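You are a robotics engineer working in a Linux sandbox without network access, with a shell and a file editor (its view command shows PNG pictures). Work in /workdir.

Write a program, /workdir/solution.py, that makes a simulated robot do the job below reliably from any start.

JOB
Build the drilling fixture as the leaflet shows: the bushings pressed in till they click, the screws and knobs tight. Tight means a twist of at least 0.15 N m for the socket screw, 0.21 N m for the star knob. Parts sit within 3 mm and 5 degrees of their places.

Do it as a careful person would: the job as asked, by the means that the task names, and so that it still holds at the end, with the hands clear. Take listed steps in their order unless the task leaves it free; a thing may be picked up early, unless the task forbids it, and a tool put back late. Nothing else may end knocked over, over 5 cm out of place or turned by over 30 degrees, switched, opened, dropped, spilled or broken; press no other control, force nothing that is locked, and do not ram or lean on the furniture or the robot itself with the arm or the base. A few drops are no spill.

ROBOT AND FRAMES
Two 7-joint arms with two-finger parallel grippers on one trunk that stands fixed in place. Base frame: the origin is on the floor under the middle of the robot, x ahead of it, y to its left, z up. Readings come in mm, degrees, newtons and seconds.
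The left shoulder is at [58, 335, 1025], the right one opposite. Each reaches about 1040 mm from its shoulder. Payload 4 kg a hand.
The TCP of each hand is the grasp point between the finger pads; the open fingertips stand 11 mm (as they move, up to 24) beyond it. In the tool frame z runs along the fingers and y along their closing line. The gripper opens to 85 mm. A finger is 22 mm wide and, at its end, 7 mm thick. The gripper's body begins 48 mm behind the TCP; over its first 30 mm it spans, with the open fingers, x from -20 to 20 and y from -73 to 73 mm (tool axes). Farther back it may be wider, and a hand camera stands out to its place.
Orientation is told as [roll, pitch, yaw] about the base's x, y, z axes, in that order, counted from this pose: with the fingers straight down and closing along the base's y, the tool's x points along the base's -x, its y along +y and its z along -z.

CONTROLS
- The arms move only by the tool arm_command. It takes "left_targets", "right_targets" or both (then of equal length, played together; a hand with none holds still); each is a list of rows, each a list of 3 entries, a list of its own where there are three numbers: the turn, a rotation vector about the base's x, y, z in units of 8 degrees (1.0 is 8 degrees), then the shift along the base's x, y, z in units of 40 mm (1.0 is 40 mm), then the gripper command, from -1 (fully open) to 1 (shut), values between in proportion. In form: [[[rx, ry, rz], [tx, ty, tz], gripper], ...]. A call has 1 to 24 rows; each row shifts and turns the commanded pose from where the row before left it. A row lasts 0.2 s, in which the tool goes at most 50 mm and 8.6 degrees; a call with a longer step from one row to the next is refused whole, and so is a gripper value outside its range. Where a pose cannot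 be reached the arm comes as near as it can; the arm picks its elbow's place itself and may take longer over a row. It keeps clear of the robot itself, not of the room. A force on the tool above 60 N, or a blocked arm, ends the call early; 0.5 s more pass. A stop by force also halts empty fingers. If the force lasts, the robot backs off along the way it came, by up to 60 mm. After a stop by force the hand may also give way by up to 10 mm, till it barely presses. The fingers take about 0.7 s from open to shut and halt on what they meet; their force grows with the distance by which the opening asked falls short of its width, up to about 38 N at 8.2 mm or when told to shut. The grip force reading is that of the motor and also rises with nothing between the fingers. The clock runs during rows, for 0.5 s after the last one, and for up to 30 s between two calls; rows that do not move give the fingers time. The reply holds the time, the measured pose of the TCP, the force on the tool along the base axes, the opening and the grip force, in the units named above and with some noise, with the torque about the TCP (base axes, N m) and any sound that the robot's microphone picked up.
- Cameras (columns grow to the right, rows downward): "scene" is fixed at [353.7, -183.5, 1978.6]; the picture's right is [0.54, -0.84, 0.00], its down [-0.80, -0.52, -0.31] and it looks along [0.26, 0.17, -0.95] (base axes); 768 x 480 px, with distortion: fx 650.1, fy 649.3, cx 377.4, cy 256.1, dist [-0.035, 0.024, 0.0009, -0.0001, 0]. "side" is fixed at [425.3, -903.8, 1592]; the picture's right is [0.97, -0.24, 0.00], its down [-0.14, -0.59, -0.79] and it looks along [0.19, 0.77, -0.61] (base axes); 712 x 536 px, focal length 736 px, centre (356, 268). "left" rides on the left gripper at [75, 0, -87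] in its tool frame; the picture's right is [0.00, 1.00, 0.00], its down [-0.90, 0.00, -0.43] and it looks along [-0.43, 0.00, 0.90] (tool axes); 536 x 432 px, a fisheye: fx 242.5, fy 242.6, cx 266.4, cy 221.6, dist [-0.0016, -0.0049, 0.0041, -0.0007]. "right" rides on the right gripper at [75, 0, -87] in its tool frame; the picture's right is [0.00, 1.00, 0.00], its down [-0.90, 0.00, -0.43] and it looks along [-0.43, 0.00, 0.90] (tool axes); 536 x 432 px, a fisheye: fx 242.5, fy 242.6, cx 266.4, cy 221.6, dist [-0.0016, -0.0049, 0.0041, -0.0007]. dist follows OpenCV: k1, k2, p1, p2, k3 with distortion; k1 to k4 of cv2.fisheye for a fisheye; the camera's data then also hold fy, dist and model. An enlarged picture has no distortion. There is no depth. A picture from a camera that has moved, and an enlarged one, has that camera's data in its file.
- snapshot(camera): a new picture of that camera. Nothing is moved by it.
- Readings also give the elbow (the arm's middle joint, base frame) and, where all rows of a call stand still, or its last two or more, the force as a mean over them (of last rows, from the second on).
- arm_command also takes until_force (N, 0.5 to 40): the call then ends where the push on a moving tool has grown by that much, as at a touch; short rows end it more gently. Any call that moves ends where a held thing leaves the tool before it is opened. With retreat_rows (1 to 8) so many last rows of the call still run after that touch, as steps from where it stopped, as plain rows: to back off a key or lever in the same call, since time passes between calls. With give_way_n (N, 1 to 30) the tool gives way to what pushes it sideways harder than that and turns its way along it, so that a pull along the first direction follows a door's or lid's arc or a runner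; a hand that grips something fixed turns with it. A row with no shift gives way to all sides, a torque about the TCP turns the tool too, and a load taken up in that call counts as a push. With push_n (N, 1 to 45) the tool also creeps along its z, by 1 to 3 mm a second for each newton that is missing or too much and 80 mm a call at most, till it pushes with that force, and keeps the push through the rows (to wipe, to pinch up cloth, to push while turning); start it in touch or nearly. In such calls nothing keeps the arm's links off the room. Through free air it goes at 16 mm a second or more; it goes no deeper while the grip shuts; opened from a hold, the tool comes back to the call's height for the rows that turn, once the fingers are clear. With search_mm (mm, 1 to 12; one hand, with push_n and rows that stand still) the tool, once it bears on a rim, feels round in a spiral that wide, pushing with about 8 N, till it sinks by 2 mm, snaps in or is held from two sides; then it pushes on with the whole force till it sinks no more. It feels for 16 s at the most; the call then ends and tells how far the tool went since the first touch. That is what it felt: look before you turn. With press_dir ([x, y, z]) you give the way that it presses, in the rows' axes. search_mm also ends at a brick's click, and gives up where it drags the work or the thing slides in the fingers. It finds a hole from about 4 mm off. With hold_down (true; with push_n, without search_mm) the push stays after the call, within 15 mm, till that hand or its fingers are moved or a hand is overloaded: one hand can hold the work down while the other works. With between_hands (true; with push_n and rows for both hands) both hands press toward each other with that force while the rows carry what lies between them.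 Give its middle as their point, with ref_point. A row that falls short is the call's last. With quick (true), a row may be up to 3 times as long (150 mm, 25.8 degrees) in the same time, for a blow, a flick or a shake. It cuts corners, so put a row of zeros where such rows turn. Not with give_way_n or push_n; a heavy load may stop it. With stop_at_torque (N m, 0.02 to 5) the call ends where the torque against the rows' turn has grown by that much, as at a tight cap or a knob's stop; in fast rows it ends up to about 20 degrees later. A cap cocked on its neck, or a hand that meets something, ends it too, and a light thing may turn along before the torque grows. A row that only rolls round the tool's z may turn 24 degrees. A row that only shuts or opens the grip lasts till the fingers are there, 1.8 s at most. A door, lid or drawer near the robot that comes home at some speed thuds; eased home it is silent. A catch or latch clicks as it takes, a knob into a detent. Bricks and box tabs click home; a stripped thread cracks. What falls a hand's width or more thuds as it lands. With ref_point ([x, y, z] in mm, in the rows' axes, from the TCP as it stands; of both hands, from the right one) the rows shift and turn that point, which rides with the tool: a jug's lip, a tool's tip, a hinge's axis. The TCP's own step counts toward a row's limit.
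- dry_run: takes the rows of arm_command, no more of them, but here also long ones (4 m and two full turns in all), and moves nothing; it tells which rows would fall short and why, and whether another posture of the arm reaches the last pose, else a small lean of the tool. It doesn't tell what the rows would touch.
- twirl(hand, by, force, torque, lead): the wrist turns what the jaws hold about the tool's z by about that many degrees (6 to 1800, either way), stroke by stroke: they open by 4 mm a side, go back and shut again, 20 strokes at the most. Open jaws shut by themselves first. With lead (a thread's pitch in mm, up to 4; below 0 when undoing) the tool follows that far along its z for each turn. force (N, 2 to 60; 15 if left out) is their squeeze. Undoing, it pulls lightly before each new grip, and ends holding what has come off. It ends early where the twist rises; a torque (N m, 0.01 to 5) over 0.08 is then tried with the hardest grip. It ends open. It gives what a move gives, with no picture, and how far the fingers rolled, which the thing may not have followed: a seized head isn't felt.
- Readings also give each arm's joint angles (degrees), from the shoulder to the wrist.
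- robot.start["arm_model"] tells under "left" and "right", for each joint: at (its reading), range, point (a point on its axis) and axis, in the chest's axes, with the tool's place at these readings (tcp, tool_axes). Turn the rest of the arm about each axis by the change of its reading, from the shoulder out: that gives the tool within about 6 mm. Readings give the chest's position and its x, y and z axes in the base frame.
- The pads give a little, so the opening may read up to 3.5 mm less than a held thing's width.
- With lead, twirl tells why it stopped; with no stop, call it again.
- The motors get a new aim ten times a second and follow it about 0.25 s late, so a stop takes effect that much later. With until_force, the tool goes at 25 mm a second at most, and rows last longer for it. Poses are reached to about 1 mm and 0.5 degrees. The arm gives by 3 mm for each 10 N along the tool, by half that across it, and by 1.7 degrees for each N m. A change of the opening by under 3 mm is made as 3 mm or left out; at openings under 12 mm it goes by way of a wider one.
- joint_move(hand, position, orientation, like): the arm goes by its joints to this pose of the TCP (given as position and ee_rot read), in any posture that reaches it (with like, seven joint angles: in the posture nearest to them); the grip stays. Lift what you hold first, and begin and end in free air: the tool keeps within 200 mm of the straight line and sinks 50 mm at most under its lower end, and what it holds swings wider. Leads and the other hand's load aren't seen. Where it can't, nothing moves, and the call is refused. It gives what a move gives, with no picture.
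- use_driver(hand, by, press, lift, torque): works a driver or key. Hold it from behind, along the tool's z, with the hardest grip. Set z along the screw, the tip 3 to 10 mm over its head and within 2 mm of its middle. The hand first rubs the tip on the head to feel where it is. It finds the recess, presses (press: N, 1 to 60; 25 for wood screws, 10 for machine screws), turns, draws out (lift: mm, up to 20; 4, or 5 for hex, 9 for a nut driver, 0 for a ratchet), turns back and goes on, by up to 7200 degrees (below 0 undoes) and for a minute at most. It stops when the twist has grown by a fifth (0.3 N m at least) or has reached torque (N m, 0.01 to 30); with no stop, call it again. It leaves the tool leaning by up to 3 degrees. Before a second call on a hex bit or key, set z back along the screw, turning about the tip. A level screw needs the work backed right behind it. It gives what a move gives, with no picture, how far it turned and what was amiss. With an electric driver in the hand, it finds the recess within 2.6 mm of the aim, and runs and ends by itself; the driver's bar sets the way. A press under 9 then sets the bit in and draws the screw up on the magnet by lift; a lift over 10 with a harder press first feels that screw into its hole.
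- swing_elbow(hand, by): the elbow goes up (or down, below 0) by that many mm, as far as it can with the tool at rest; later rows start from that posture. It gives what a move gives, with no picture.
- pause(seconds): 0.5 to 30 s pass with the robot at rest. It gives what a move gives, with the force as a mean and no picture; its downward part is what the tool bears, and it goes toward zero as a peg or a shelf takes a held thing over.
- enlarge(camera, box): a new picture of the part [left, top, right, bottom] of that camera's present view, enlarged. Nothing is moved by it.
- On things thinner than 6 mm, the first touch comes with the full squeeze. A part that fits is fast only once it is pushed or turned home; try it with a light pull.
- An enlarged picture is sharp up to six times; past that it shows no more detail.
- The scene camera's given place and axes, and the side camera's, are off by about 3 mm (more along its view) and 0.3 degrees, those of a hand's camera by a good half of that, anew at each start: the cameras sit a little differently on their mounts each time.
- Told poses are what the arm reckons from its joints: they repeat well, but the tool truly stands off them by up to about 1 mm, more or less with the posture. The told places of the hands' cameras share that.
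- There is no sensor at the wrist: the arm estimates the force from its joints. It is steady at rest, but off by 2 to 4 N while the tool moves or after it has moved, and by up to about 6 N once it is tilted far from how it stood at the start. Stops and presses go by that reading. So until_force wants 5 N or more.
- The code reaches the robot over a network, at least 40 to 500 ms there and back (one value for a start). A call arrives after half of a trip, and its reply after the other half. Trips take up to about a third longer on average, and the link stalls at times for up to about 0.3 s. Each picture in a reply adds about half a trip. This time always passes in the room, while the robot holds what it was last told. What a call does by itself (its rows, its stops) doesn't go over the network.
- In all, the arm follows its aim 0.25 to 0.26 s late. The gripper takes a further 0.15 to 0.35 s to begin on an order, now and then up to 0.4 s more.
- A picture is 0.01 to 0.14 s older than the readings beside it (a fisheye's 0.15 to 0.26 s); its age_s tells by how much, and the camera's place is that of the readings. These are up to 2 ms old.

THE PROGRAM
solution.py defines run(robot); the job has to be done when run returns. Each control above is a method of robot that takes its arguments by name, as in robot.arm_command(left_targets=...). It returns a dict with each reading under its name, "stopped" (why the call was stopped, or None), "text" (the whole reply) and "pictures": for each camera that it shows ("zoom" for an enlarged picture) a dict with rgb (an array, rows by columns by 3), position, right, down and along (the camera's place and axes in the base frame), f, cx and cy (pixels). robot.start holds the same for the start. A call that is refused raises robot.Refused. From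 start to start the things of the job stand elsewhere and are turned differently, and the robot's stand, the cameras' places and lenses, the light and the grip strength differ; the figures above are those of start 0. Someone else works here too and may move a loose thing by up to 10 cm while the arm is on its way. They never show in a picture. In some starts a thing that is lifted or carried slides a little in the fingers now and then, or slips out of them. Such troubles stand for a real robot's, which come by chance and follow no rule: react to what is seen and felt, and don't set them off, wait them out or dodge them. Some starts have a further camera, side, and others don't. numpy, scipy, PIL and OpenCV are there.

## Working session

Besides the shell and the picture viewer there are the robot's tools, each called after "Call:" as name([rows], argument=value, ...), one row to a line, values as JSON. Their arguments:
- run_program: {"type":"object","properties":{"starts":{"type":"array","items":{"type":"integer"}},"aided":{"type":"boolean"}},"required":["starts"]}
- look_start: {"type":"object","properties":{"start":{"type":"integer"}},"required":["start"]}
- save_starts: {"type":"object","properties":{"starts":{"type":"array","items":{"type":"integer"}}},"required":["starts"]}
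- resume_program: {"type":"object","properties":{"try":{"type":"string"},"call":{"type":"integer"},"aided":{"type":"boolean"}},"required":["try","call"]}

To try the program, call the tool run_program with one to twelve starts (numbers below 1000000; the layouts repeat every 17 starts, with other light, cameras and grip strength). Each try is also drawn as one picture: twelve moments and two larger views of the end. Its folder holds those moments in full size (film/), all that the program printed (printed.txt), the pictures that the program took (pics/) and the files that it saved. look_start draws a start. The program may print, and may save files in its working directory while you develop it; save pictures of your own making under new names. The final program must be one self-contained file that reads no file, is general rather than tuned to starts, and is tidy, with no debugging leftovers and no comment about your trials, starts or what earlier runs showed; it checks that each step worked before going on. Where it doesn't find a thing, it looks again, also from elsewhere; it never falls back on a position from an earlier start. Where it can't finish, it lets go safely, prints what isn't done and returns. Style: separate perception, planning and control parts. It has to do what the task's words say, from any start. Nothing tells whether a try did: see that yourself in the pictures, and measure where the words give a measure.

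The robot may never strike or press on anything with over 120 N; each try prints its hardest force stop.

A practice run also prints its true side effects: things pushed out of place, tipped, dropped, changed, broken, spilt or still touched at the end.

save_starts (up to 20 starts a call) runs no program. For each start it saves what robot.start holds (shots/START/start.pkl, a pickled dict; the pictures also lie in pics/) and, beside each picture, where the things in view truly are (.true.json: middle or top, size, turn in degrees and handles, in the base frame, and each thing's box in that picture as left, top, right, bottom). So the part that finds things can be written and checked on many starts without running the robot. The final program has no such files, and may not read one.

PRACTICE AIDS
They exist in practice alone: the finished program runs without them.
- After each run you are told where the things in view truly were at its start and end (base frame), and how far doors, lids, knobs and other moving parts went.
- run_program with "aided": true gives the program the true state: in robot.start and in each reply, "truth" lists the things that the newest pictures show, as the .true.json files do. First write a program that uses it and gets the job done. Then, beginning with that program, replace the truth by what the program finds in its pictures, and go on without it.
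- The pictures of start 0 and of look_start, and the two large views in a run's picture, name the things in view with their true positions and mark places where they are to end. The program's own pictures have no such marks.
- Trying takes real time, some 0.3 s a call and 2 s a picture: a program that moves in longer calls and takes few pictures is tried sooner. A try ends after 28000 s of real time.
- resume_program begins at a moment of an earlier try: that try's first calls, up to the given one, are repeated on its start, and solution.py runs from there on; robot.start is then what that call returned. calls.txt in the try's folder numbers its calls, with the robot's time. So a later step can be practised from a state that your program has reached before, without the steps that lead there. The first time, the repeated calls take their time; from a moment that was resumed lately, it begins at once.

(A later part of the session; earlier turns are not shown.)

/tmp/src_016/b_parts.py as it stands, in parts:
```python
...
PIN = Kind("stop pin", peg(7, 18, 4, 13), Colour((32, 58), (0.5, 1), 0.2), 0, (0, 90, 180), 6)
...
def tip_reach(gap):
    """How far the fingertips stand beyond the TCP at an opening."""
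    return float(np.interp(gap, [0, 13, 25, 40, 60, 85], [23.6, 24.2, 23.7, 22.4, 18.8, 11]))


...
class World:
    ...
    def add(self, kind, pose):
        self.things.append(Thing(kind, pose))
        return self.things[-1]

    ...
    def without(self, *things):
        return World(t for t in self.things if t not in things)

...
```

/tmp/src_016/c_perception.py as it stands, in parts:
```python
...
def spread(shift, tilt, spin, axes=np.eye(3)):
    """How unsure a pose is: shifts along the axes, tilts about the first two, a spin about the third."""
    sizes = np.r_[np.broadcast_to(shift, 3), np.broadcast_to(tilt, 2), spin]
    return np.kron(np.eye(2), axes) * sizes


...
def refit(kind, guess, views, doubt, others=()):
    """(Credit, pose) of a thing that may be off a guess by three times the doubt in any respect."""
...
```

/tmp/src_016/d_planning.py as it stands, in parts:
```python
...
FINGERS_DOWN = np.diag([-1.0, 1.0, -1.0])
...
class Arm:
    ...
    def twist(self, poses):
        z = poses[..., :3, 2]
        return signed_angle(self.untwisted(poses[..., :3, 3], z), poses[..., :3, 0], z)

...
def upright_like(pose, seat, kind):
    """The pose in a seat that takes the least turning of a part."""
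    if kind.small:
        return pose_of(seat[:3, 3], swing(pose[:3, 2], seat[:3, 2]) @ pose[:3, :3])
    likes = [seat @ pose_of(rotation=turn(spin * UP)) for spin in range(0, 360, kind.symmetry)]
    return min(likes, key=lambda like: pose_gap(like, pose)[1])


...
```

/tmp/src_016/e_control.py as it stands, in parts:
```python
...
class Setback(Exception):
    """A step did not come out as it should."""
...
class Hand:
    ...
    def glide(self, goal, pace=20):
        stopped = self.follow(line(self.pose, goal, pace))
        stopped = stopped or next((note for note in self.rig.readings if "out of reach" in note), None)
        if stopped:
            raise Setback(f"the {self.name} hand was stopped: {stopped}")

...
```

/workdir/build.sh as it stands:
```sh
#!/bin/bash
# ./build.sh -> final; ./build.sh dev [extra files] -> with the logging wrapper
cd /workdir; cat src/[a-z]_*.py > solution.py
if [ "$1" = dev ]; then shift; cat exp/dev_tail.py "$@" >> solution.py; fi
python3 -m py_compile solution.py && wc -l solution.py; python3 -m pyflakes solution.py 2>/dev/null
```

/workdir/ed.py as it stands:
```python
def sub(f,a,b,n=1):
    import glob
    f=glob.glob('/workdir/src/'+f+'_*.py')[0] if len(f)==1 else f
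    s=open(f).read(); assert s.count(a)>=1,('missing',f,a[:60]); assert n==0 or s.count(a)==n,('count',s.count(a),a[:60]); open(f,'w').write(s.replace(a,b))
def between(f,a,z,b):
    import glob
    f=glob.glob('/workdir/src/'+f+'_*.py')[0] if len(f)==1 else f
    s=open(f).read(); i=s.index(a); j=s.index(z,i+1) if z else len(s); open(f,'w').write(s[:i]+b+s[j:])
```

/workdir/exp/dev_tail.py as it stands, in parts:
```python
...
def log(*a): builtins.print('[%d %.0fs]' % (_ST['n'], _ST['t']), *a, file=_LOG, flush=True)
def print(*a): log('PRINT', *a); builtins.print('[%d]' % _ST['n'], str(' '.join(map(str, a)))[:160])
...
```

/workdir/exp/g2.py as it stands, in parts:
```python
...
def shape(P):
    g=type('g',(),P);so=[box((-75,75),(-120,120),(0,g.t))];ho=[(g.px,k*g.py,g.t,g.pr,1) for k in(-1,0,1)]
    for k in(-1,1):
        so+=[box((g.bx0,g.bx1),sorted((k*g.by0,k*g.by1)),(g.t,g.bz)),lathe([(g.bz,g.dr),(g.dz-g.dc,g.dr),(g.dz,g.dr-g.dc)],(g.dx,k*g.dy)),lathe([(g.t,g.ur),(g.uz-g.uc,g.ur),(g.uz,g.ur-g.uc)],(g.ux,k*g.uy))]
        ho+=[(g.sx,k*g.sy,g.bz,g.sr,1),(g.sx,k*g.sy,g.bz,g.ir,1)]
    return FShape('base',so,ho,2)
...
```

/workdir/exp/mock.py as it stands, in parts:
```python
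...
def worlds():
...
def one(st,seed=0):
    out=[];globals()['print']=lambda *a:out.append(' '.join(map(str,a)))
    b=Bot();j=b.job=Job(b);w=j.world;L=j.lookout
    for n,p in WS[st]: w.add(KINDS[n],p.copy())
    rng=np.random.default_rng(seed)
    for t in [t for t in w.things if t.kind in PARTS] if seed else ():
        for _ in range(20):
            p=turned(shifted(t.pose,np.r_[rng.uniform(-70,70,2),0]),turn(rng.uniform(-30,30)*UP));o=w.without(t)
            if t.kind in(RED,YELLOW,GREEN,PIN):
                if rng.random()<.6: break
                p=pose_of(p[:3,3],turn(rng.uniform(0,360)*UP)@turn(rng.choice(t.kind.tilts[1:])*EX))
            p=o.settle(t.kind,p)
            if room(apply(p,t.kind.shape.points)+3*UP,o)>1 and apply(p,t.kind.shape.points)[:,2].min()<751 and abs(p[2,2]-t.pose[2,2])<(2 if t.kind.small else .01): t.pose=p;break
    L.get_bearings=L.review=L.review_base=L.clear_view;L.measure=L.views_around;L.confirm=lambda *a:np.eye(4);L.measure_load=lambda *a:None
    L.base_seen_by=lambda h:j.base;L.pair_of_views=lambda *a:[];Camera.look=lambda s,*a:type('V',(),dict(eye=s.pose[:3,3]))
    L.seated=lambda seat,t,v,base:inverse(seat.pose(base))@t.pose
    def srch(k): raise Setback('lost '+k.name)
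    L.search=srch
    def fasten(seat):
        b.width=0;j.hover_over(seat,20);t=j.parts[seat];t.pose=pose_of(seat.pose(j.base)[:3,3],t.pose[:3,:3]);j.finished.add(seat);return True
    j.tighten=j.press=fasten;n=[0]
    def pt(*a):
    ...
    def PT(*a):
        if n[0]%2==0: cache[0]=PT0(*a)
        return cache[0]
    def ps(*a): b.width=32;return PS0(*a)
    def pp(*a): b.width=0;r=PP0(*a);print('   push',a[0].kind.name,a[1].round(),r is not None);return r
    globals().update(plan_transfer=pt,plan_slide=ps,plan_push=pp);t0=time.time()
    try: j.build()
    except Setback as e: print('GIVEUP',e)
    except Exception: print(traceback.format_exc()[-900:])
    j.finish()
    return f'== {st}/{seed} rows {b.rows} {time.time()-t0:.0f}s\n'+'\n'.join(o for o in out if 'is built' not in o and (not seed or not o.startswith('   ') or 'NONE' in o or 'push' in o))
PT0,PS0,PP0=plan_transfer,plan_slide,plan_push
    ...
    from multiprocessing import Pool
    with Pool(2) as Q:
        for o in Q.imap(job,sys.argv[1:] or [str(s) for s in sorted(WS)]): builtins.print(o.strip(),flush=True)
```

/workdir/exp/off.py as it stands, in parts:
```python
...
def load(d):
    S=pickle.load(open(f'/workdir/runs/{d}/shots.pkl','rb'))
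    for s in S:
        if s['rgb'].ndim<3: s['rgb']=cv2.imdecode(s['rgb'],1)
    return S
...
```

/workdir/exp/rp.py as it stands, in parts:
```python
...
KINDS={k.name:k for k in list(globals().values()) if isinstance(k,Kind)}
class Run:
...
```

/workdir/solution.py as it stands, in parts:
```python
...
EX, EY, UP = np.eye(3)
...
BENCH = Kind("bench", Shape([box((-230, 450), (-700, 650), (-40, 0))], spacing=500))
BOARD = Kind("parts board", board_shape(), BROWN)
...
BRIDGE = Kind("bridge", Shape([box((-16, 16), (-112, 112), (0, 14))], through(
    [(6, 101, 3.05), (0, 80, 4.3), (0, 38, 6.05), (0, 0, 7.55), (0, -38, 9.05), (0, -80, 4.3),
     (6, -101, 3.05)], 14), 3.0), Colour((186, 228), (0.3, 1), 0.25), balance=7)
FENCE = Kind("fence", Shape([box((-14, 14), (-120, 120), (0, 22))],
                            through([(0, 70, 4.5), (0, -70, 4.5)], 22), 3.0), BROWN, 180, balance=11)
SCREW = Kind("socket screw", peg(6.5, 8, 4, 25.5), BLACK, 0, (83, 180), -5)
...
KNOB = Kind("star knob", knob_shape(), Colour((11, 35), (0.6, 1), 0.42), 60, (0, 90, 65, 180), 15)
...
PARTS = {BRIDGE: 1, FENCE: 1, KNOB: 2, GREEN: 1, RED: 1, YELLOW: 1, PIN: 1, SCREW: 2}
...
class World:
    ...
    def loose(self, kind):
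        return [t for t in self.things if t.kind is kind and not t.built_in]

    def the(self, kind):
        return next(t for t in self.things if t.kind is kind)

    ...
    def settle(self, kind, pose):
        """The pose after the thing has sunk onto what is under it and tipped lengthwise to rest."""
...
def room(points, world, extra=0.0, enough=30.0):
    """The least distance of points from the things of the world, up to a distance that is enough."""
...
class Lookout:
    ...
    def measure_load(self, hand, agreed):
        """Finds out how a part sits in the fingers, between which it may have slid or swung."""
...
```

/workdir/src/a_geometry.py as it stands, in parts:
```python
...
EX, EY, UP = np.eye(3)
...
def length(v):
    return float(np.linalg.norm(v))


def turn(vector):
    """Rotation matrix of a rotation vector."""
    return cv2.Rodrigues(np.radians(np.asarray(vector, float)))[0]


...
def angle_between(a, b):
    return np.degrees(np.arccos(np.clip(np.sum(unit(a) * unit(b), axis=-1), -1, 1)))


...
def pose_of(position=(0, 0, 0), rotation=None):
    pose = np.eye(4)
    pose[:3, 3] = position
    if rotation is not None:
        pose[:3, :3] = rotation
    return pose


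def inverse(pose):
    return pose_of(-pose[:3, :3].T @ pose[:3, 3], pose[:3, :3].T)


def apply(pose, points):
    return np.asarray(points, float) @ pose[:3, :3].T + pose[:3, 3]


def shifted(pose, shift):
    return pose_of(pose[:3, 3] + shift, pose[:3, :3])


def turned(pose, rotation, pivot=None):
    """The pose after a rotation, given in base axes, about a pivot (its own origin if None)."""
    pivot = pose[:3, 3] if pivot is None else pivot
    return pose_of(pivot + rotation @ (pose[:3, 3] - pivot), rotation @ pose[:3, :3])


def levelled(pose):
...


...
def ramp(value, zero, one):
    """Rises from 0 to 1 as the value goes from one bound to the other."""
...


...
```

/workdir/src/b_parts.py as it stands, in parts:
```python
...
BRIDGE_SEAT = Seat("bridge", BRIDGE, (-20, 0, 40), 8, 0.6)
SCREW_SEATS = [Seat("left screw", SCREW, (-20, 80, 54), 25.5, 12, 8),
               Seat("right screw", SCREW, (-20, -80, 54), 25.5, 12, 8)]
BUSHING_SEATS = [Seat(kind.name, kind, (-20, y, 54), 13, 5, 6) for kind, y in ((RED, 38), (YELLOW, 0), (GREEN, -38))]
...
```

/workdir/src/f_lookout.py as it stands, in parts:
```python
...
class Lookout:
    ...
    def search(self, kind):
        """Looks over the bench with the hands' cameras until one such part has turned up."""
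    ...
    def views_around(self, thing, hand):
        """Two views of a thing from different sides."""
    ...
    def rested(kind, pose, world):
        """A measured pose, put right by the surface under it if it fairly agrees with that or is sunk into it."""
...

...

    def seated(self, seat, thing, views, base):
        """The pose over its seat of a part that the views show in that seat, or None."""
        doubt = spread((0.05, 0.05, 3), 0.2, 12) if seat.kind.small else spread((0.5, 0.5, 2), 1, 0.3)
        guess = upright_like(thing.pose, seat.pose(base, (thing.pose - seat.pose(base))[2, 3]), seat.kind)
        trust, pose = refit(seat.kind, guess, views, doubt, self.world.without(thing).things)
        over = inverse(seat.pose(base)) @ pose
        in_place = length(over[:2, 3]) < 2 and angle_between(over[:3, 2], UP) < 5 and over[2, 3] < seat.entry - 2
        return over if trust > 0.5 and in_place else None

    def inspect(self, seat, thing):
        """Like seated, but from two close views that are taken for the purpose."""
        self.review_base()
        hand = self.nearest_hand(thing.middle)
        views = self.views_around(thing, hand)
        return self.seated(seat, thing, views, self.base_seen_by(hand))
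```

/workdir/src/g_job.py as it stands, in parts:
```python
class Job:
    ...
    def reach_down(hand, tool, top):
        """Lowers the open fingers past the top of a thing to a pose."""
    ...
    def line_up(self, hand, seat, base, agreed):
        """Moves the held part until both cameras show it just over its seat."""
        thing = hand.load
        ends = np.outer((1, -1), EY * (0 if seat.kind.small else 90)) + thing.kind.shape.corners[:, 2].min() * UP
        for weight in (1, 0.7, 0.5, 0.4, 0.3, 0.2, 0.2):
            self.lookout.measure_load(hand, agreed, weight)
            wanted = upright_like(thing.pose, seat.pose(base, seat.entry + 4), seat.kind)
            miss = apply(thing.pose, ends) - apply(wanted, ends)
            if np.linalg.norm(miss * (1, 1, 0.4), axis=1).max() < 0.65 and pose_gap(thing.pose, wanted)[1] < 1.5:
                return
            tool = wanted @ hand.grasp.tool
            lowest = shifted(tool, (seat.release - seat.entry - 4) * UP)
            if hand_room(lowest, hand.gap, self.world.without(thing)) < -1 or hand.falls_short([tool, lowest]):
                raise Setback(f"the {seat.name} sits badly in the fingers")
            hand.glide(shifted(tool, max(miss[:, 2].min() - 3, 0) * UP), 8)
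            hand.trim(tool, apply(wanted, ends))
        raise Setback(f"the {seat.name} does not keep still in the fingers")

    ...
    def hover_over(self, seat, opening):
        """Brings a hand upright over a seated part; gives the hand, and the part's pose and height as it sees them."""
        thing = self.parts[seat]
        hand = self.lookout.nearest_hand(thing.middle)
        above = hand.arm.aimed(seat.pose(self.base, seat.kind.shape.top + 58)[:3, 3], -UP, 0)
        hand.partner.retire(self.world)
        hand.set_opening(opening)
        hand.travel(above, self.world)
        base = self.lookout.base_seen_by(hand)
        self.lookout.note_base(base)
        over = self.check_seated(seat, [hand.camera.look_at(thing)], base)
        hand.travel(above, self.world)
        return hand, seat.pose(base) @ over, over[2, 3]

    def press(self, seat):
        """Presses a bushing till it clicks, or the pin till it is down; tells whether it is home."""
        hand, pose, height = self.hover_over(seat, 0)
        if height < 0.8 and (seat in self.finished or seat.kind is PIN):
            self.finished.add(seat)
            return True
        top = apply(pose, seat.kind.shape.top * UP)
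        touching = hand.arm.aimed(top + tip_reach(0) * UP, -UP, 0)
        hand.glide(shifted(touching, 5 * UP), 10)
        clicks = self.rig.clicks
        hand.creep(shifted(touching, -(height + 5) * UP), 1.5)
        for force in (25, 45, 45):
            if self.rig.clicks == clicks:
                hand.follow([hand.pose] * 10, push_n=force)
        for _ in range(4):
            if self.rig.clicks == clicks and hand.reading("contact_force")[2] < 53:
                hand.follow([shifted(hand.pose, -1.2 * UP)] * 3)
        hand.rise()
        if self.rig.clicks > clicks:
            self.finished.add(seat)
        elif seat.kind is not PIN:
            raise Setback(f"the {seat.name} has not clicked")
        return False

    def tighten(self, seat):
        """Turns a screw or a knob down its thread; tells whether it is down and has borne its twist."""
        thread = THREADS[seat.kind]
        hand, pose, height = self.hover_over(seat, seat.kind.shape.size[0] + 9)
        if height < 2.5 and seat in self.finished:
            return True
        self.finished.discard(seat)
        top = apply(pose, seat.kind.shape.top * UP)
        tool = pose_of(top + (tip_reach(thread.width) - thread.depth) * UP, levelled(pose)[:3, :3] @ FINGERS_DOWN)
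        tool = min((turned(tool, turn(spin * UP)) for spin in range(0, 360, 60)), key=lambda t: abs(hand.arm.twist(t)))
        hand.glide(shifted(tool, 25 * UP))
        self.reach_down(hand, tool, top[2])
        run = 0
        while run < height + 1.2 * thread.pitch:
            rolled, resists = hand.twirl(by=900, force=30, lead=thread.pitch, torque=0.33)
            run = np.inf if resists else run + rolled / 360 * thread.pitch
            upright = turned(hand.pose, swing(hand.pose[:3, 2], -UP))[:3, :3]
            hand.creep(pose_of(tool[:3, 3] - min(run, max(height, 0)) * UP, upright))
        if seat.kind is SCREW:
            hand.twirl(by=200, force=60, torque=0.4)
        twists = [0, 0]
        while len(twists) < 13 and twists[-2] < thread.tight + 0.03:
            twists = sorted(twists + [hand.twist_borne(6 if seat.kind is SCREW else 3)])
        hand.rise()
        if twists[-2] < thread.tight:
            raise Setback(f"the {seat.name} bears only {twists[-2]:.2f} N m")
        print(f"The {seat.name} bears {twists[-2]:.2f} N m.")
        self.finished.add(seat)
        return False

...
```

View /workdir/pics/a.png

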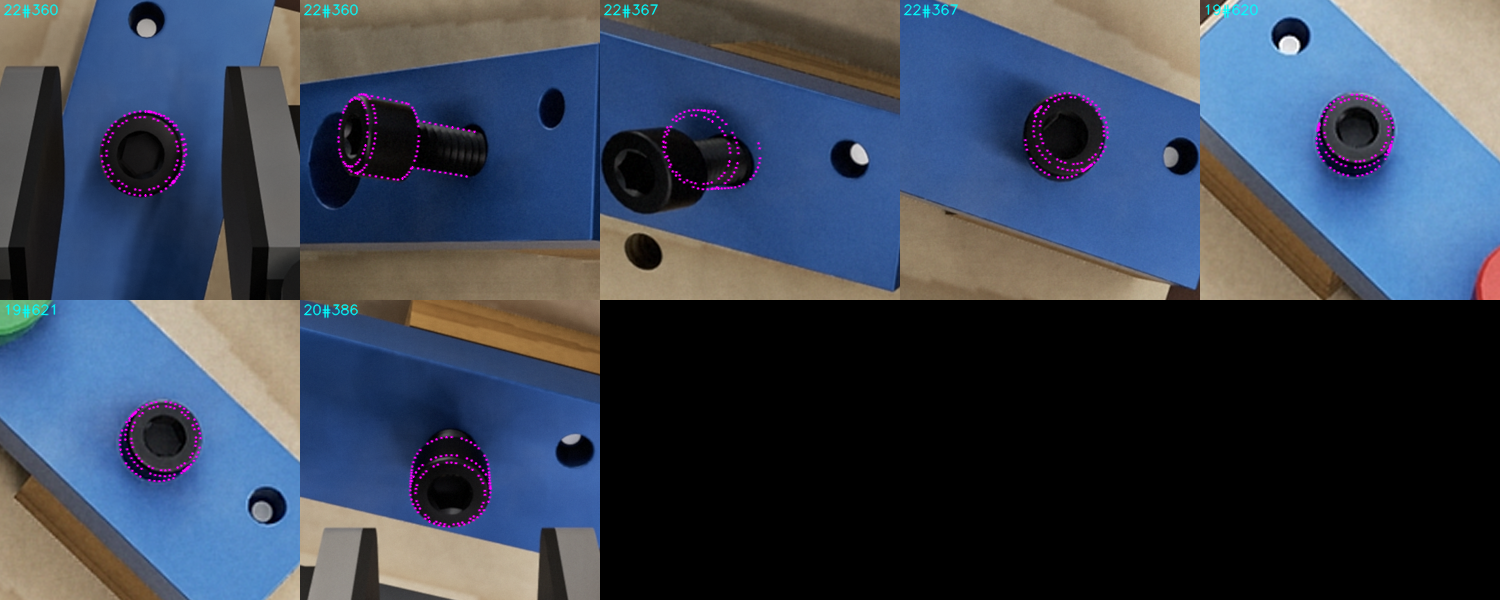

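```bash
cd /workdir; export OMP_NUM_THREADS=1; cat > /tmp/e2.py <<'E'
from ed import *
sub('b','(-20, 80, 54), 25.5, 12, 8)','(-20, 80, 54), 25.5, 9, 8)')
sub('b','(-20, -80, 54), 25.5, 12, 8)','(-20, -80, 54), 25.5, 9, 8)')
between('f','    def seated(self','    def inspect(','''    def seated(self, seat, thing, views, base):
        """The pose over its seat of a part that the views show in that seat, straight or else leaning, or None."""
        kind, others = seat.kind, self.world.without(thing).things
        doubt = spread((0.05, 0.05, 3), 0.2, 12) if kind.small else spread((0.5, 0.5, 2), 1, 0.3)
        guess = upright_like(thing.pose, seat.pose(base, (thing.pose - seat.pose(base))[2, 3]), kind)
        trust, pose = refit(kind, guess, views, doubt, others)
        if kind.small and trust < 0.7:
            leaning = refit(kind, guess, views, spread((1.1, 1.1, 2.5), 3.5, 12), others)
            trust, pose = leaning if leaning[0] > max(trust + 0.15, 0.7) else (trust, pose)
        over = inverse(seat.pose(base)) @ pose
        play = 1 + 1.5 * kind.small * ramp(over[2, 3], 3, 8)
        straight = length(over[:2, 3]) < 2.5 * play and angle_between(over[:3, 2], UP) < 6 * play
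        return over if trust > 0.5 and straight and over[2, 3] < seat.entry - 2 else None

''')
E
PYTHONPATH=. python3 /tmp/e2.py; cat ed.py; sed -n '/def seated/,/def inspect/p' src/f_lookout.py | tail -5
cat > /tmp/q4.py <<'E'
exec(open('/workdir/exp/rp.py').read())
import re
T=[]
for d in ['016_start%d'%s for s in (22,17,19,20,24,28)]:
    R=Run(d);L=open(R.d+'/log.txt').read().split('\n')
    ids=[int(re.search(r'#(\d+)',L[k+1])[1]) for k,l in enumerate(L) if '>> seated' in l]
    for i in ids:
        if R.rec[i][3][0]>.75: continue
        name,(kind,guess,views,doubt,others),r=R[i]
        if not kind.small: continue
        t,p=refit(kind,guess,views,spread((1.1,1.1,2.5),3.5,12),others)
        print(d[-2:],i,kind.name,len(views),'tight %.2f dh%.1f'%(r[0],(r[1]-guess)[2,3]),'| loose %.2f dh%.1f d%.1f t%.1f;'%(t,(p-guess)[2,3],length((p-guess)[:2,3]),angle_between(p[:3,2],UP)))
E
python3 /tmp/q4.py
```

```text
def sub(f,a,b,n=1):
    import glob
    f=glob.glob('/workdir/src/'+f+'_*.py')[0] if len(f)==1 else f
    s=open(f).read(); assert s.count(a)>=1,('missing',f,a[:60]); assert n==0 or s.count(a)==n,('count',s.count(a),a[:60]); open(f,'w').write(s.replace(a,b))
def between(f,a,z,b):
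    import glob
    f=glob.glob('/workdir/src/'+f+'_*.py')[0] if len(f)==1 else f
    s=open(f).read(); i=s.index(a); j=s.index(z,i+1) if z else len(s); open(f,'w').write(s[:i]+b+s[j:])
        play = 1 + 1.5 * kind.small * ramp(over[2, 3], 3, 8)
        straight = length(over[:2, 3]) < 2.5 * play and angle_between(over[:3, 2], UP) < 6 * play
        return over if trust > 0.5 and straight and over[2, 3] < seat.entry - 2 else None

    def inspect(self, seat, thing):
22 360 socket screw 2 tight 0.34 dh-7.0 | loose 0.88 dh3.0 d3.6 t9.1;
22 367 socket screw 2 tight 0.32 dh-3.9 | loose 0.90 dh2.6 d3.6 t11.3;
17 688 star knob 2 tight 0.74 dh0.3 | loose 0.73 dh0.2 d0.3 t0.7;
19 620 socket screw 1 tight 0.61 dh-0.9 | loose 0.92 dh1.5 d1.1 t3.3;
19 621 socket screw 1 tight 0.64 dh0.7 | loose 0.88 dh-0.7 d0.7 t3.7;
20 386 socket screw 1 tight 0.54 dh-0.3 | loose 0.90 dh0.1 d0.8 t1.8;
20 515 green bushing 2 tight 0.74 dh-4.1 | loose 0.81 dh-4.3 d0.4 t1.7;
20 669 stop pin 2 tight 0.70 dh-4.7 | loose 0.82 dh-4.9 d0.6 t3.1;
28 539 yellow bushing 2 tight 0.75 dh-4.1 | loose 0.82 dh-4.0 d0.8 t2.1;
28 748 socket screw 1 tight 0.75 dh0.3 | loose 0.92 dh-1.5 d0.6 t3.6;
```

```bash
cd /workdir; export OMP_NUM_THREADS=1; nproc; timeout 570 python3 exp/mock.py 2>&1 | grep -E "==|screw|GIVE|Setb|Trace|Error" | cut -c1-110
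```

```text
1
== 0/0 rows 2723 37s
   socket screw [890. -52. 746.] r ROUGH3.4 c5.0 l32/17 w34 [590.   4. 757.] 0s
   socket screw [590.  -5. 755.] l c3.5 l44/40 w13 fit 0s
   socket screw [ 617. -113.  755.] r c0.8 l6/5 w13 [590.   4. 757.] 0s
   socket screw [590.  -5. 755.] l c3.4 l45/40 w13 fit 0s
== 1/0 rows 2851 50s
   socket screw [ 540. -318.  751.] r c0.8 l8/15 w13 [ 636. -463.  757.] 0s
   socket screw [ 695. -401.  755.] r ROUGH1.7 c3.2 l18/16 w14 [590. -64. 757.] 0s
   socket screw [590. -55. 755.] r c3.5 l44/40 w13 fit 0s
   socket screw [ 640. -455.  755.] r c3.4 l45/40 w13 fit 0s
== 2/0 rows 2488 27s
   socket screw [ 619. -168.  756.] r c3.7 l42/40 w13 fit 0s
   socket screw [ 617. -387.  756.] r c3.8 l23/60 w13 fit 0s
== 3/0 rows 2722 38s
   socket screw [ 568. -306.  755.] r ROUGH1.5 c2.0 l0/1 w35 [590.   4. 757.] 0s
   socket screw [590.  -5. 755.] l c3.5 l44/40 w13 fit 0s
   socket screw [ 896. -345.  746.] r ROUGH1.7 c2.7 l24/9 w35 [590. -14. 757.] 0s
   socket screw [590.  -5. 755.] r c3.5 l45/40 w13 fit 0s
== 4/0 rows 2509 33s
   socket screw [ 698. -419.  755.] r ROUGH1.2 c2.3 l24/24 w8 [594. 123. 758.] 0s
   socket screw [590. 115. 755.] l c3.2 l45/40 w13 fit 0s
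   socket screw [ 565. -429.  755.] r c5.0 l24/60 w13 fit 0s
== 5/0 rows 2638 44s
   socket screw [ 537. -166.  746.] r ROUGH1.7 c1.9 l0/1 w34 [590. -36. 757.] 0s
   socket screw [590. -45. 755.] l c3.6 l24/60 w13 fit 0s
   socket screw [ 618. -319.  755.] r c1.0 l16/15 w13 [590.  54. 757.] 0s
   socket screw [590.  45. 755.] l c3.4 l45/40 w13 fit 0s
== 6/0 rows 2559 36s
   socket screw [550. -62. 754.] r c3.0 l19/60 w13 fit 0s
   socket screw [ 817. -207.  755.] r ROUGH4.0 c5.4 l18/18 w14 [ 656. -343.  757.] 0s
   socket screw [ 660. -335.  755.] r c3.5 l44/40 w13 fit 0s
== 7/0 rows 2847 43s
   socket screw [622.  28. 755.] l c0.4 l4/5 w13 [590.  54. 757.] 0s
   socket screw [590.  45. 755.] l c3.5 l44/40 w13 fit 0s
   socket screw [ 665. -210.  755.] r ROUGH1.2 c2.1 l11/10 w13 [590.   4. 757.] 0s
   socket screw [590.  -5. 755.] l c3.5 l44/40 w13 fit 0s
== 8/0 rows 2589 42s
   socket screw [ 595. -213.  755.] r c0.3 l4/5 w13 [ 646. -443.  757.] 0s
   socket screw [ 659. -305.  755.] r ROUGH1.5 c2.4 l0/15 w35 [594.  37. 757.] 0s
   socket screw [590.  45. 755.] r c3.8 l45/40 w13 fit 0s
   socket screw [ 650. -435.  755.] r c3.4 l45/40 w13 fit 0s
== 9/0 rows 2645 36s
   socket screw [857. -71. 755.] r c2.0 l26/25 w13 [595. 123. 758.] 0s
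   socket screw [590. 115. 755.] l c3.2 l44/40 w13 fit 0s
   socket screw [ 584. -228.  755.] r c0.6 l4/5 w13 [ 646. -442.  758.] 0s
   socket screw [ 651. -435.  755.] r c3.4 l45/40 w13 fit 0s
== 10/0 rows 2523 28s
   socket screw [ 570. -110.  755.] r c4.3 l25/60 w13 fit 0s
   socket screw [ 623. -422.  755.] r c3.6 l45/40 w13 fit 0s
== 11/0 rows 2848 55s
   socket screw [ 620. -198.  755.] r c0.5 l5/5 w13 [ 653. -451.  758.] 0s
Setback: the fingers cannot get at the bridge.
   socket screw [ 604. -419.  755.] r c0.4 l4/5 w13 [ 586. -463.  758.] 0s
   socket screw [ 661. -455.  755.] r c0.4 l5/5 w13 [ 656. -443.  758.] 0s
   socket screw [ 660. -435.  755.] r c3.4 l55/30 w13 fit 0s
   socket screw [ 591. -455.  755.] r c3.5 l44/40 w13 fit 0s
== 12/0 rows 2862 45s
   socket screw [ 861. -139.  755.] r c2.1 l26/25 w13 [594. 133. 757.] 0s
   socket screw [590. 125. 755.] l c3.2 l45/40 w13 fit 0s
   socket screw [ 584. -315.  755.] r ROUGH1.4 c1.7 l8/8 w35 [594. -37. 757.] 0s
   socket screw [590. -45. 755.] l c3.8 l24/60 w13 fit 0s
== 14/0 rows 2993 61s
   socket screw [851. -57. 755.] r ROUGH1.6 c2.5 l32/9 w34 [590.   4. 757.] 0s
   socket screw [590.  -5. 755.] l c3.6 l24/60 w13 fit 0s
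   socket screw [ 717. -109.  755.] r ROUGH1.9 c2.4 l8/8 w34 [ 646. -227.  757.] 0s
   socket screw [ 650. -235.  755.] r c3.9 l24/60 w13 fit 0s
== 15/0 rows 2736 38s
   socket screw [ 856. -315.  755.] r ROUGH2.5 c3.5 l16/16 w34 [598.   9. 757.] 0s
   socket screw [590.   5. 755.] l c3.9 l24/60 w13 fit 0s
   socket screw [ 654. -383.  755.] r c4.9 l22/60 w13 fit 0s
== 16/0 rows 2701 43s
   socket screw [ 855. -341.  755.] r ROUGH2.1 c3.5 l18/21 w14 [598.  49. 757.] 0s
   socket screw [590.  45. 755.] l c3.7 l25/60 w13 fit 0s
   socket screw [ 621. -373.  755.] r c4.6 l25/60 w13 fit 0s
```

```bash
cd /workdir; diff -r /tmp/src_016 src | grep -c '^[<>]'; grep -n "25.5, 9" src/b_parts.py; grep -n "def blend\|leaning\|weight in" src/*.py; grep -E "plan_transfer socket.*fit=1" runs/01[56]_*/log.txt | awk '{print $1,$8,$9, $(NF-1)}' | uniq | awk '{print $1,$4}' | sed 's/runs.//;s/.log.txt//' | tr '\n' ';'
```

```text
48
129:SCREW_SEATS = [Seat("left screw", SCREW, (-20, 80, 54), 25.5, 9, 8),
130:               Seat("right screw", SCREW, (-20, -80, 54), 25.5, 9, 8)]
src/a_geometry.py:94:def blend(start, goal, share):
src/f_lookout.py:262:        """The pose over its seat of a part that the views show in that seat, straight or else leaning, or None."""
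src/f_lookout.py:268:            leaning = refit(kind, guess, views, spread((1.1, 1.1, 2.5), 3.5, 12), others)
src/f_lookout.py:269:            trust, pose = leaning if leaning[0] > max(trust + 0.15, 0.7) else (trust, pose)
src/g_job.py:172:        for weight in (1, 0.7, 0.5, 0.4, 0.3, 0.2, 0.2):
015_start1:[229 y-90.0;015_start1:[238 y-30.0;015_start1:[383 y15.0;015_start1:[391 y15.0;015_start10:[164 y14.8;015_start10:[173 y14.8;015_start10:[234 y14.8;015_start10:[242 y14.8;015_start14:[189 y-14.9;015_start14:[197 y-14.9;015_start14:[290 y30.1;015_start14:[299 y30.1;015_start4:[195 y-29.9;015_start4:[203 y-29.9;015_start4:[252 y15.1;015_start4:[260 y15.1;015_start6:[144 y30.0;015_start6:[153 y30.0;015_start6:[352 y-30.0;015_start6:[361 y-30.0;015_start7:[151 y-120.0;015_start7:[160 y-120.0;015_start7:[209 y-120.0;015_start7:[217 y-120.0;015_start7:[264 y-120.0;015_start7:[272 y-120.0;015_start7:[320 y-120.0;015_start7:[328 y-120.0;015_start7:[386 y-120.0;015_start7:[396 y-120.0;015_start7:[449 y-120.0;015_start7:[457 y-120.0;016_start17:[206 y-75.1;016_start17:[215 y-75.1;016_start17:[311 y89.9;016_start17:[320 y89.9;016_start17:[397 y74.9;016_start17:[406 y89.9;016_start19:[127 y-90.0;016_start19:[135 y-90.0;016_start19:[185 y75.0;016_start19:[193 y75.0;016_start20:[238 y-74.8;016_start20:[247 y-74.8;016_start20:[339 y60.2;016_start20:[347 y60.2;016_start22:[250 y90.0;016_start22:[259 y90.0;016_start22:[351 y-75.0;016_start22:[360 y-75.0;016_start24:[186 y90.2;016_start24:[195 y90.2;016_start24:[299 y-74.8;016_start24:[308 y-74.8;016_start28:[296 y103.8;016_start28:[304 y103.8;016_start28:[395 y73.8;016_start28:[403 y73.8;
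```

```bash
cd /workdir; nproc; free -g | head -2; export OMP_NUM_THREADS=1; cat > /tmp/e3.py <<'E'
from ed import *
sub('b','25.5, 9, 8)','25.5, 9.5, 8)',2)
sub('g','lowest = shifted(tool, (seat.release - seat.entry - 4) * UP)','lowest = shifted(tool, (seat.release - seat.entry - 2) * UP)')
sub('g','''gives the hand, and the part's pose and height as it sees them."""''','''gives the hand, the seat as it sees it and the part's pose over that."""''')
sub('g','''        return hand, seat.pose(base) @ over, over[2, 3]''','''        return hand, seat.pose(base), over''')
sub('g','''        hand, pose, height = self.hover_over(seat, 0)
        if height < 0.8 and (seat in self.finished or seat.kind is PIN):
            self.finished.add(seat)
            return True
        top = apply(pose, seat.kind.shape.top * UP)
''','''        hand, home, over = self.hover_over(seat, 0)
        height = over[2, 3]
        if seat.kind is PIN and height < 0.8:
            self.finished.add(seat)
        if height < 2.2 and seat in self.finished:
            return True
        top = apply(home, (height + seat.kind.shape.top) * UP)
''')
sub('g','''        if self.rig.clicks > clicks:
            self.finished.add(seat)
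        elif seat.kind is not PIN:
            raise Setback(f"the {seat.name} has not clicked")
''','''        if self.rig.clicks > clicks or seat.kind is PIN:
            self.finished.add(seat)
        if seat not in self.finished:
            raise Setback(f"the {seat.name} has not clicked")
''')
sub('g','''        hand, pose, height = self.hover_over(seat, seat.kind.shape.size[0] + 9)
''','''        hand, home, over = self.hover_over(seat, seat.kind.shape.size[0] + 12)
        height, lean = over[2, 3], home[:3, :2] @ over[:2, 3]
''')
sub('g','''        top = apply(pose, seat.kind.shape.top * UP)
        tool = pose_of(top + (tip_reach(thread.width) - thread.depth) * UP, levelled(pose)[:3, :3] @ FINGERS_DOWN)
        tool = min((turned(tool, turn(spin * UP)) for spin in range(0, 360, 60)), key=lambda t: abs(hand.arm.twist(t)))
        hand.glide(shifted(tool, 25 * UP))
        self.reach_down(hand, tool, top[2])
''','''        grip = min(height, seat.rest) + seat.kind.shape.top - thread.depth + tip_reach(thread.width)
        tools = [home @ pose_of(grip * UP, turn(spin * UP) @ levelled(over)[:3, :3] @ FINGERS_DOWN)
                 for spin in range(0, 360, 60)]
        tool = min(tools, key=lambda t: abs(hand.arm.twist(t)) - 100 * (t[:3, 1] @ lean) ** 2)
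        hand.glide(shifted(tool, 25 * UP))
        self.reach_down(hand, tool, home[2, 3] + height + seat.kind.shape.top)
''')
sub('g','min(run, max(height, 0)) * UP','min(run, np.clip(height, 0, seat.rest)) * UP')
sub('exp/mock.py','L.measure=L.views_around;','''L.measure=noisy;''')
sub('exp/mock.py','''    L.get_bearings=''','''    def noisy(t,h):
        L.views_around(t,h)
        if seed: t.pose=L.rested(t.kind,turned(shifted(t.pose,rng.normal(0,(.4,.4,.8))),turn(rng.normal(0,1.5,3) if t.kind.small else t.pose[:3,:3]@rng.normal(0,(.2,1.2,.2))),t.middle),w.without(t))
    L.get_bearings=''')
sub('exp/mock.py',"if n[0]%2==0: cache[0]=PT0(*a)","if n[0]%2==0 or seed: cache[0]=PT0(*a)")
E
PYTHONPATH=. python3 /tmp/e3.py; (timeout 3000 python3 exp/mock.py 0/1 1/2 2/3 3/4 4/5 5/6 6/7 7/8 8/9 9/10 10/11 11/12 12/13 14/14 15/15 16/16 > /tmp/mock1.txt 2>&1 &) ; sleep 560; cut -c1-130 /tmp/mock1.txt | uniq -c | head -70
```

```text
2
               total        used        free      shared  buff/cache   available
Mem:               3           0           3           0           0           3
      1 == 0/1 rows 3133 124s
      1    yellow bushing [ 627. -206.  761.] NONE
      1    push yellow bushing [-28.   0.   0.] True
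      1 Setback: the fingers cannot get at the yellow bushing.
      1    yellow bushing [ 599. -206.  762.] NONE
      1    push yellow bushing [-28.   0.   0.] True
      1 Setback: the fingers cannot get at the yellow bushing.
      1    yellow bushing [ 571. -206.  761.] NONE
      1    push yellow bushing [-24. -14.   0.] True
      1 Setback: the fingers cannot get at the yellow bushing.
      1    yellow bushing [ 547. -220.  761.] NONE
      1    push yellow bushing [ -0. -28.   0.] True
      1 Setback: the fingers cannot get at the yellow bushing.
      1 == 1/2 rows 2145 29s
      1 GIVEUP a step leads nowhere
      1 Not done: bridge, left screw, right screw, red bushing, yellow bushing, green bushing, fence, left knob, right knob, stop pin.
      1 == 2/3 rows 2647 77s
      1 == 3/4 rows 3164 107s
      1 == 4/5 rows 2863 83s
      1 == 5/6 rows 3157 147s
      1    stop pin [ 695. -289.  765.] NONE
      1    push stop pin [-28.   0.   0.] True
      1 Setback: the fingers cannot get at the stop pin.
      1    stop pin [ 667. -289.  765.] NONE
      1    push stop pin [-28.   0.   0.] True
      1 Setback: the fingers cannot get at the stop pin.
      1    stop pin [ 639. -288.  765.] NONE
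      1    push stop pin [-28.   0.   0.] True
      1 Setback: the fingers cannot get at the stop pin.
      1 == 6/7 rows 2829 81s
      1 == 7/8 rows 2282 55s
      1    fence [908. 222. 757.] NONE
      1    push fence [20. -3. -0.] False
      1 Setback: the fence cannot be pushed along.
      1    fence [909. 222. 757.] NONE
      1    push fence [20. -3. -0.] False
      1 Setback: the fence cannot be pushed along.
      1    fence [909. 221. 757.] NONE
      1    push fence [20. -3. -0.] False
      1 Setback: the fence cannot be pushed along.
      1    fence [908. 221. 757.] NONE
      1    push fence [20. -3.  0.] False
      1 Setback: the fence cannot be pushed along.
      1    fence [908. 220. 757.] NONE
      1    push fence [16. -2. -0.] False
      1 Setback: the fence cannot be pushed along.
      1    fence [908. 220. 757.] NONE
      1    push fence [20. -3. -0.] False
      1 Setback: the fence cannot be pushed along.
      1    fence [908. 219. 757.] NONE
      1    push fence [20. -3.  0.] False
      1 Setback: the fence cannot be pushed along.
      1    fence [909. 219. 756.] NONE
      1    push fence [16. -2.  0.] False
      1 Setback: the fence cannot be pushed along.
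      1 GIVEUP the fence cannot be pushed along
      1 Not done: fence, left knob, right knob, stop pin.
      1 == 8/9 rows 3314 185s
      1    yellow bushing [ 627. -305.  761.] NONE
      1    push yellow bushing [-28.   0.   0.] True
      1 Setback: the fingers cannot get at the yellow bushing.
      1    yellow bushing [ 599. -305.  761.] NONE
      1    push yellow bushing [-28.   0.   0.] True
      1 Setback: the fingers cannot get at the yellow bushing.
      1    yellow bushing [ 572. -305.  761.] NONE
      1    push yellow bushing [-24. -14.   0.] True
      1 Setback: the fingers cannot get at the yellow bushing.
      1    yellow bushing [ 549. -319.  761.] NONE
      1    push yellow bushing [ -0. -28.   0.] True
      1 Setback: the fingers cannot get at the yellow bushing.
```

```bash
cd /workdir; export OMP_NUM_THREADS=1; free -m | head -2; ps aux | grep mock | head -3 | awk '{print $6}'; cat > /tmp/q5.py <<'E'
exec(open('/workdir/exp/rp.py').read())
W=pickle.load(open('/workdir/exp/worlds.pkl','rb'))
for s in sorted(W):
    B=next(p for n,p in W[s] if n=='parts board');I=inverse(B)
    def f(n,p):
        q=I@p;m=apply(q,KINDS[n].shape.middle)
        return '%4.0f,%4.0f,%2.0f'%tuple(m)+(' y%4.0f t%2.0f'%(np.degrees(np.arctan2(q[1,0],q[0,0])),angle_between(q[:3,2],UP)) if n in('bridge','fence') else '')
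    print('%2d Y%4.0f'%(s,B[1,3]),' | '.join(f(n,p) for k in('bridge','fence','star knob','socket screw') for n,p in W[s] if n==k))
E
python3 /tmp/q5.py
```

```text
               total        used        free      shared  buff/cache   available
Mem:            3984         604        3253          13         365        3380
3168
123152
138804
 0 Y -50 -166,  98, 7 y 176 t 0 |  -92, 396, 8 y  16 t 3 |  136, 246,13 |    5, 296,12 |  -98, -63, 6 |  175,  -2,-3
 1 Y-150  124, 374, 5 y-128 t 3 |  -38, 383, 8 y  17 t 3 | -155, 162,12 | -101,  22,13 |  -20,-251, 6 | -175,-168, 2
 2 Y-100 -103, 380, 5 y -50 t 3 |    0, 182,17 y  90 t 0 |   77, 346,13 | -160, 123,12 |  -97, -68, 6 |  -97,-287, 6
 3 Y-100 -133,  35, 7 y-171 t 0 |   57, 173,18 y  77 t 0 |   30, 387, 3 |  -47, 305,12 |  181,-245,-3 | -147,-206, 6
 4 Y-150    0, 249,13 y  90 t 0 |    0, 181,17 y  90 t 0 |   30, 306,12 |   98, 447, 3 | -151,-279, 6 |  -18,-269, 6
 5 Y -50  107, 388,-2 y  96 t 0 |  -19, 169,17 y  79 t 0 |  135, 109,13 | -113, 413, 3 |  -97,-269, 6 | -178,-116,-3
 6 Y -50   59, 348, 7 y 175 t 5 |    0, 182,17 y  90 t 0 |  140, 342,13 |   -4, 416, 4 |  102,-157, 6 | -165, -12, 5
 7 Y  50 -117, 281,10 y-139 t 3 |  152, 120,11 y  -2 t 0 |  107, 317,12 |   17, 345,13 |  -50,-260, 6 |  -93, -22, 6
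 8 Y-150 -160, 236, 7 y -16 t 0 |  128, 379, 2 y  83 t 0 |   -6, 174,12 |  -26, 452, 4 |  -56,-155, 6 | -120, -63, 6
 9 Y-150  -60, 350, 8 y -17 t 4 |    0, 182,18 y  90 t 0 | -157, 148,12 |   81, 397, 4 |  141,  79, 6 | -131, -79, 6
10 Y-150 -103, 342, 6 y 148 t 0 |    0, 182,17 y  90 t 0 |  118, 407, 3 |  191, 127, 6 | -145,  40, 6 |  -92,-272, 6
11 Y-150  152,  13, 6 y  -1 t 0 |    0, 182,17 y  90 t 0 |  -46, 414, 3 |  -10, 320,12 |  -95, -48, 6 | -111,-269, 6
12 Y-150   52, 405, 4 y-147 t 3 |    0, 182,17 y  90 t 0 | -105,  -6,12 | -167, 209,12 |  146,  11, 6 | -131,-165, 6
14 Y  50    3, 414,-2 y-118 t 0 |    0, 182,17 y  90 t 0 | -208,  20, 7 | -134,  98,12 |    2,-159, 6 |  136,-107, 6
15 Y-100  120, 381, 4 y-157 t 4 |    0, 182,17 y  90 t 0 | -117, 342,12 | -124, 406, 3 |  141,-215, 6 |  -61,-283, 6
16 Y-100    0, 250,14 y  90 t 0 |   34, 393, 2 y  96 t 0 | -143,  55,13 | -122, 304,12 |  140,-241, 6 |  -94,-273, 6
```

```bash
cd /workdir; export OMP_NUM_THREADS=1; pkill -f exp/mock.py; cat > /tmp/e4.py <<'E'
from ed import *
sub('exp/mock.py','''    for t in [t for t in w.things if t.kind in PARTS] if seed else ():''','''    for t in [t for k in (SCREW,KNOB,BRIDGE,FENCE) for t in w.loose(k)] if seed>=100 else ():
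        home=np.array({SCREW:(89,-195),KNOB:(0,305),BRIDGE:(0,250),FENCE:(0,182)}[t.kind]);o=w.without(t);B=w.the(BOARD).pose
        for _ in range(300):
            xy=rng.uniform((-180,-290),(185,455))
            if length(xy-home)>330: continue
            rot=turn(rng.uniform(0,360)*UP)@turn((83 if t.kind is SCREW else 90*(rng.random()<.08) if t.kind is KNOB else 0)*EX)
            p=o.settle(t.kind,pose_of(apply(B,(*xy,0))-rot@t.kind.shape.middle,rot));pts=apply(p,t.kind.shape.points)
            if room(pts+2*UP,o)>.5 and room(pts,o.without(w.the(BOARD),w.the(BENCH)))>4 and pts[:,2].max()-B[2,3]<(38 if t.kind is KNOB else 15 if t.kind is SCREW else t.kind.shape.top+8) and pts[:,2].min()<B[2,3]+1 and (p[2,2]>.999 or t.kind.small or pts[:,2].min()<B[2,3]-5): t.pose=p;break
    for t in [t for t in w.things if t.kind in PARTS] if 0<seed<100 else ():''')
sub('exp/mock.py','with Pool(2) as Q','with Pool(int(os.environ.get("J",2))) as Q')
sub('exp/mock.py',"(not seed or not o.startswith","(not seed or os.environ.get('V') or not o.startswith")
sub('exp/mock.py',"return f'== {st}/{seed} rows","return f'== {st}/{seed} picks {n[0]//2} rows")
E
PYTHONPATH=. python3 /tmp/e4.py; bash build.sh dev; python3 -c "import ast;ast.parse(open('solution.py').read())"; cp solution.py /tmp/sol_017.py
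A=""; k=100; for r in 1 2 3; do for l in 0 1 2 3 4 5 7 8 9 10 14 15; do A="$A $l/$k"; k=$((k+1)); done; done; (J=1 nice -n 15 python3 exp/mock.py $A > /tmp/mock2.txt 2>&1 &); sleep 75; cat /tmp/mock2.txt
```

```text
2225 solution.py
== 0/100 picks 11 rows 2598 30s
== 1/101 picks 12 rows 2668 37s
```

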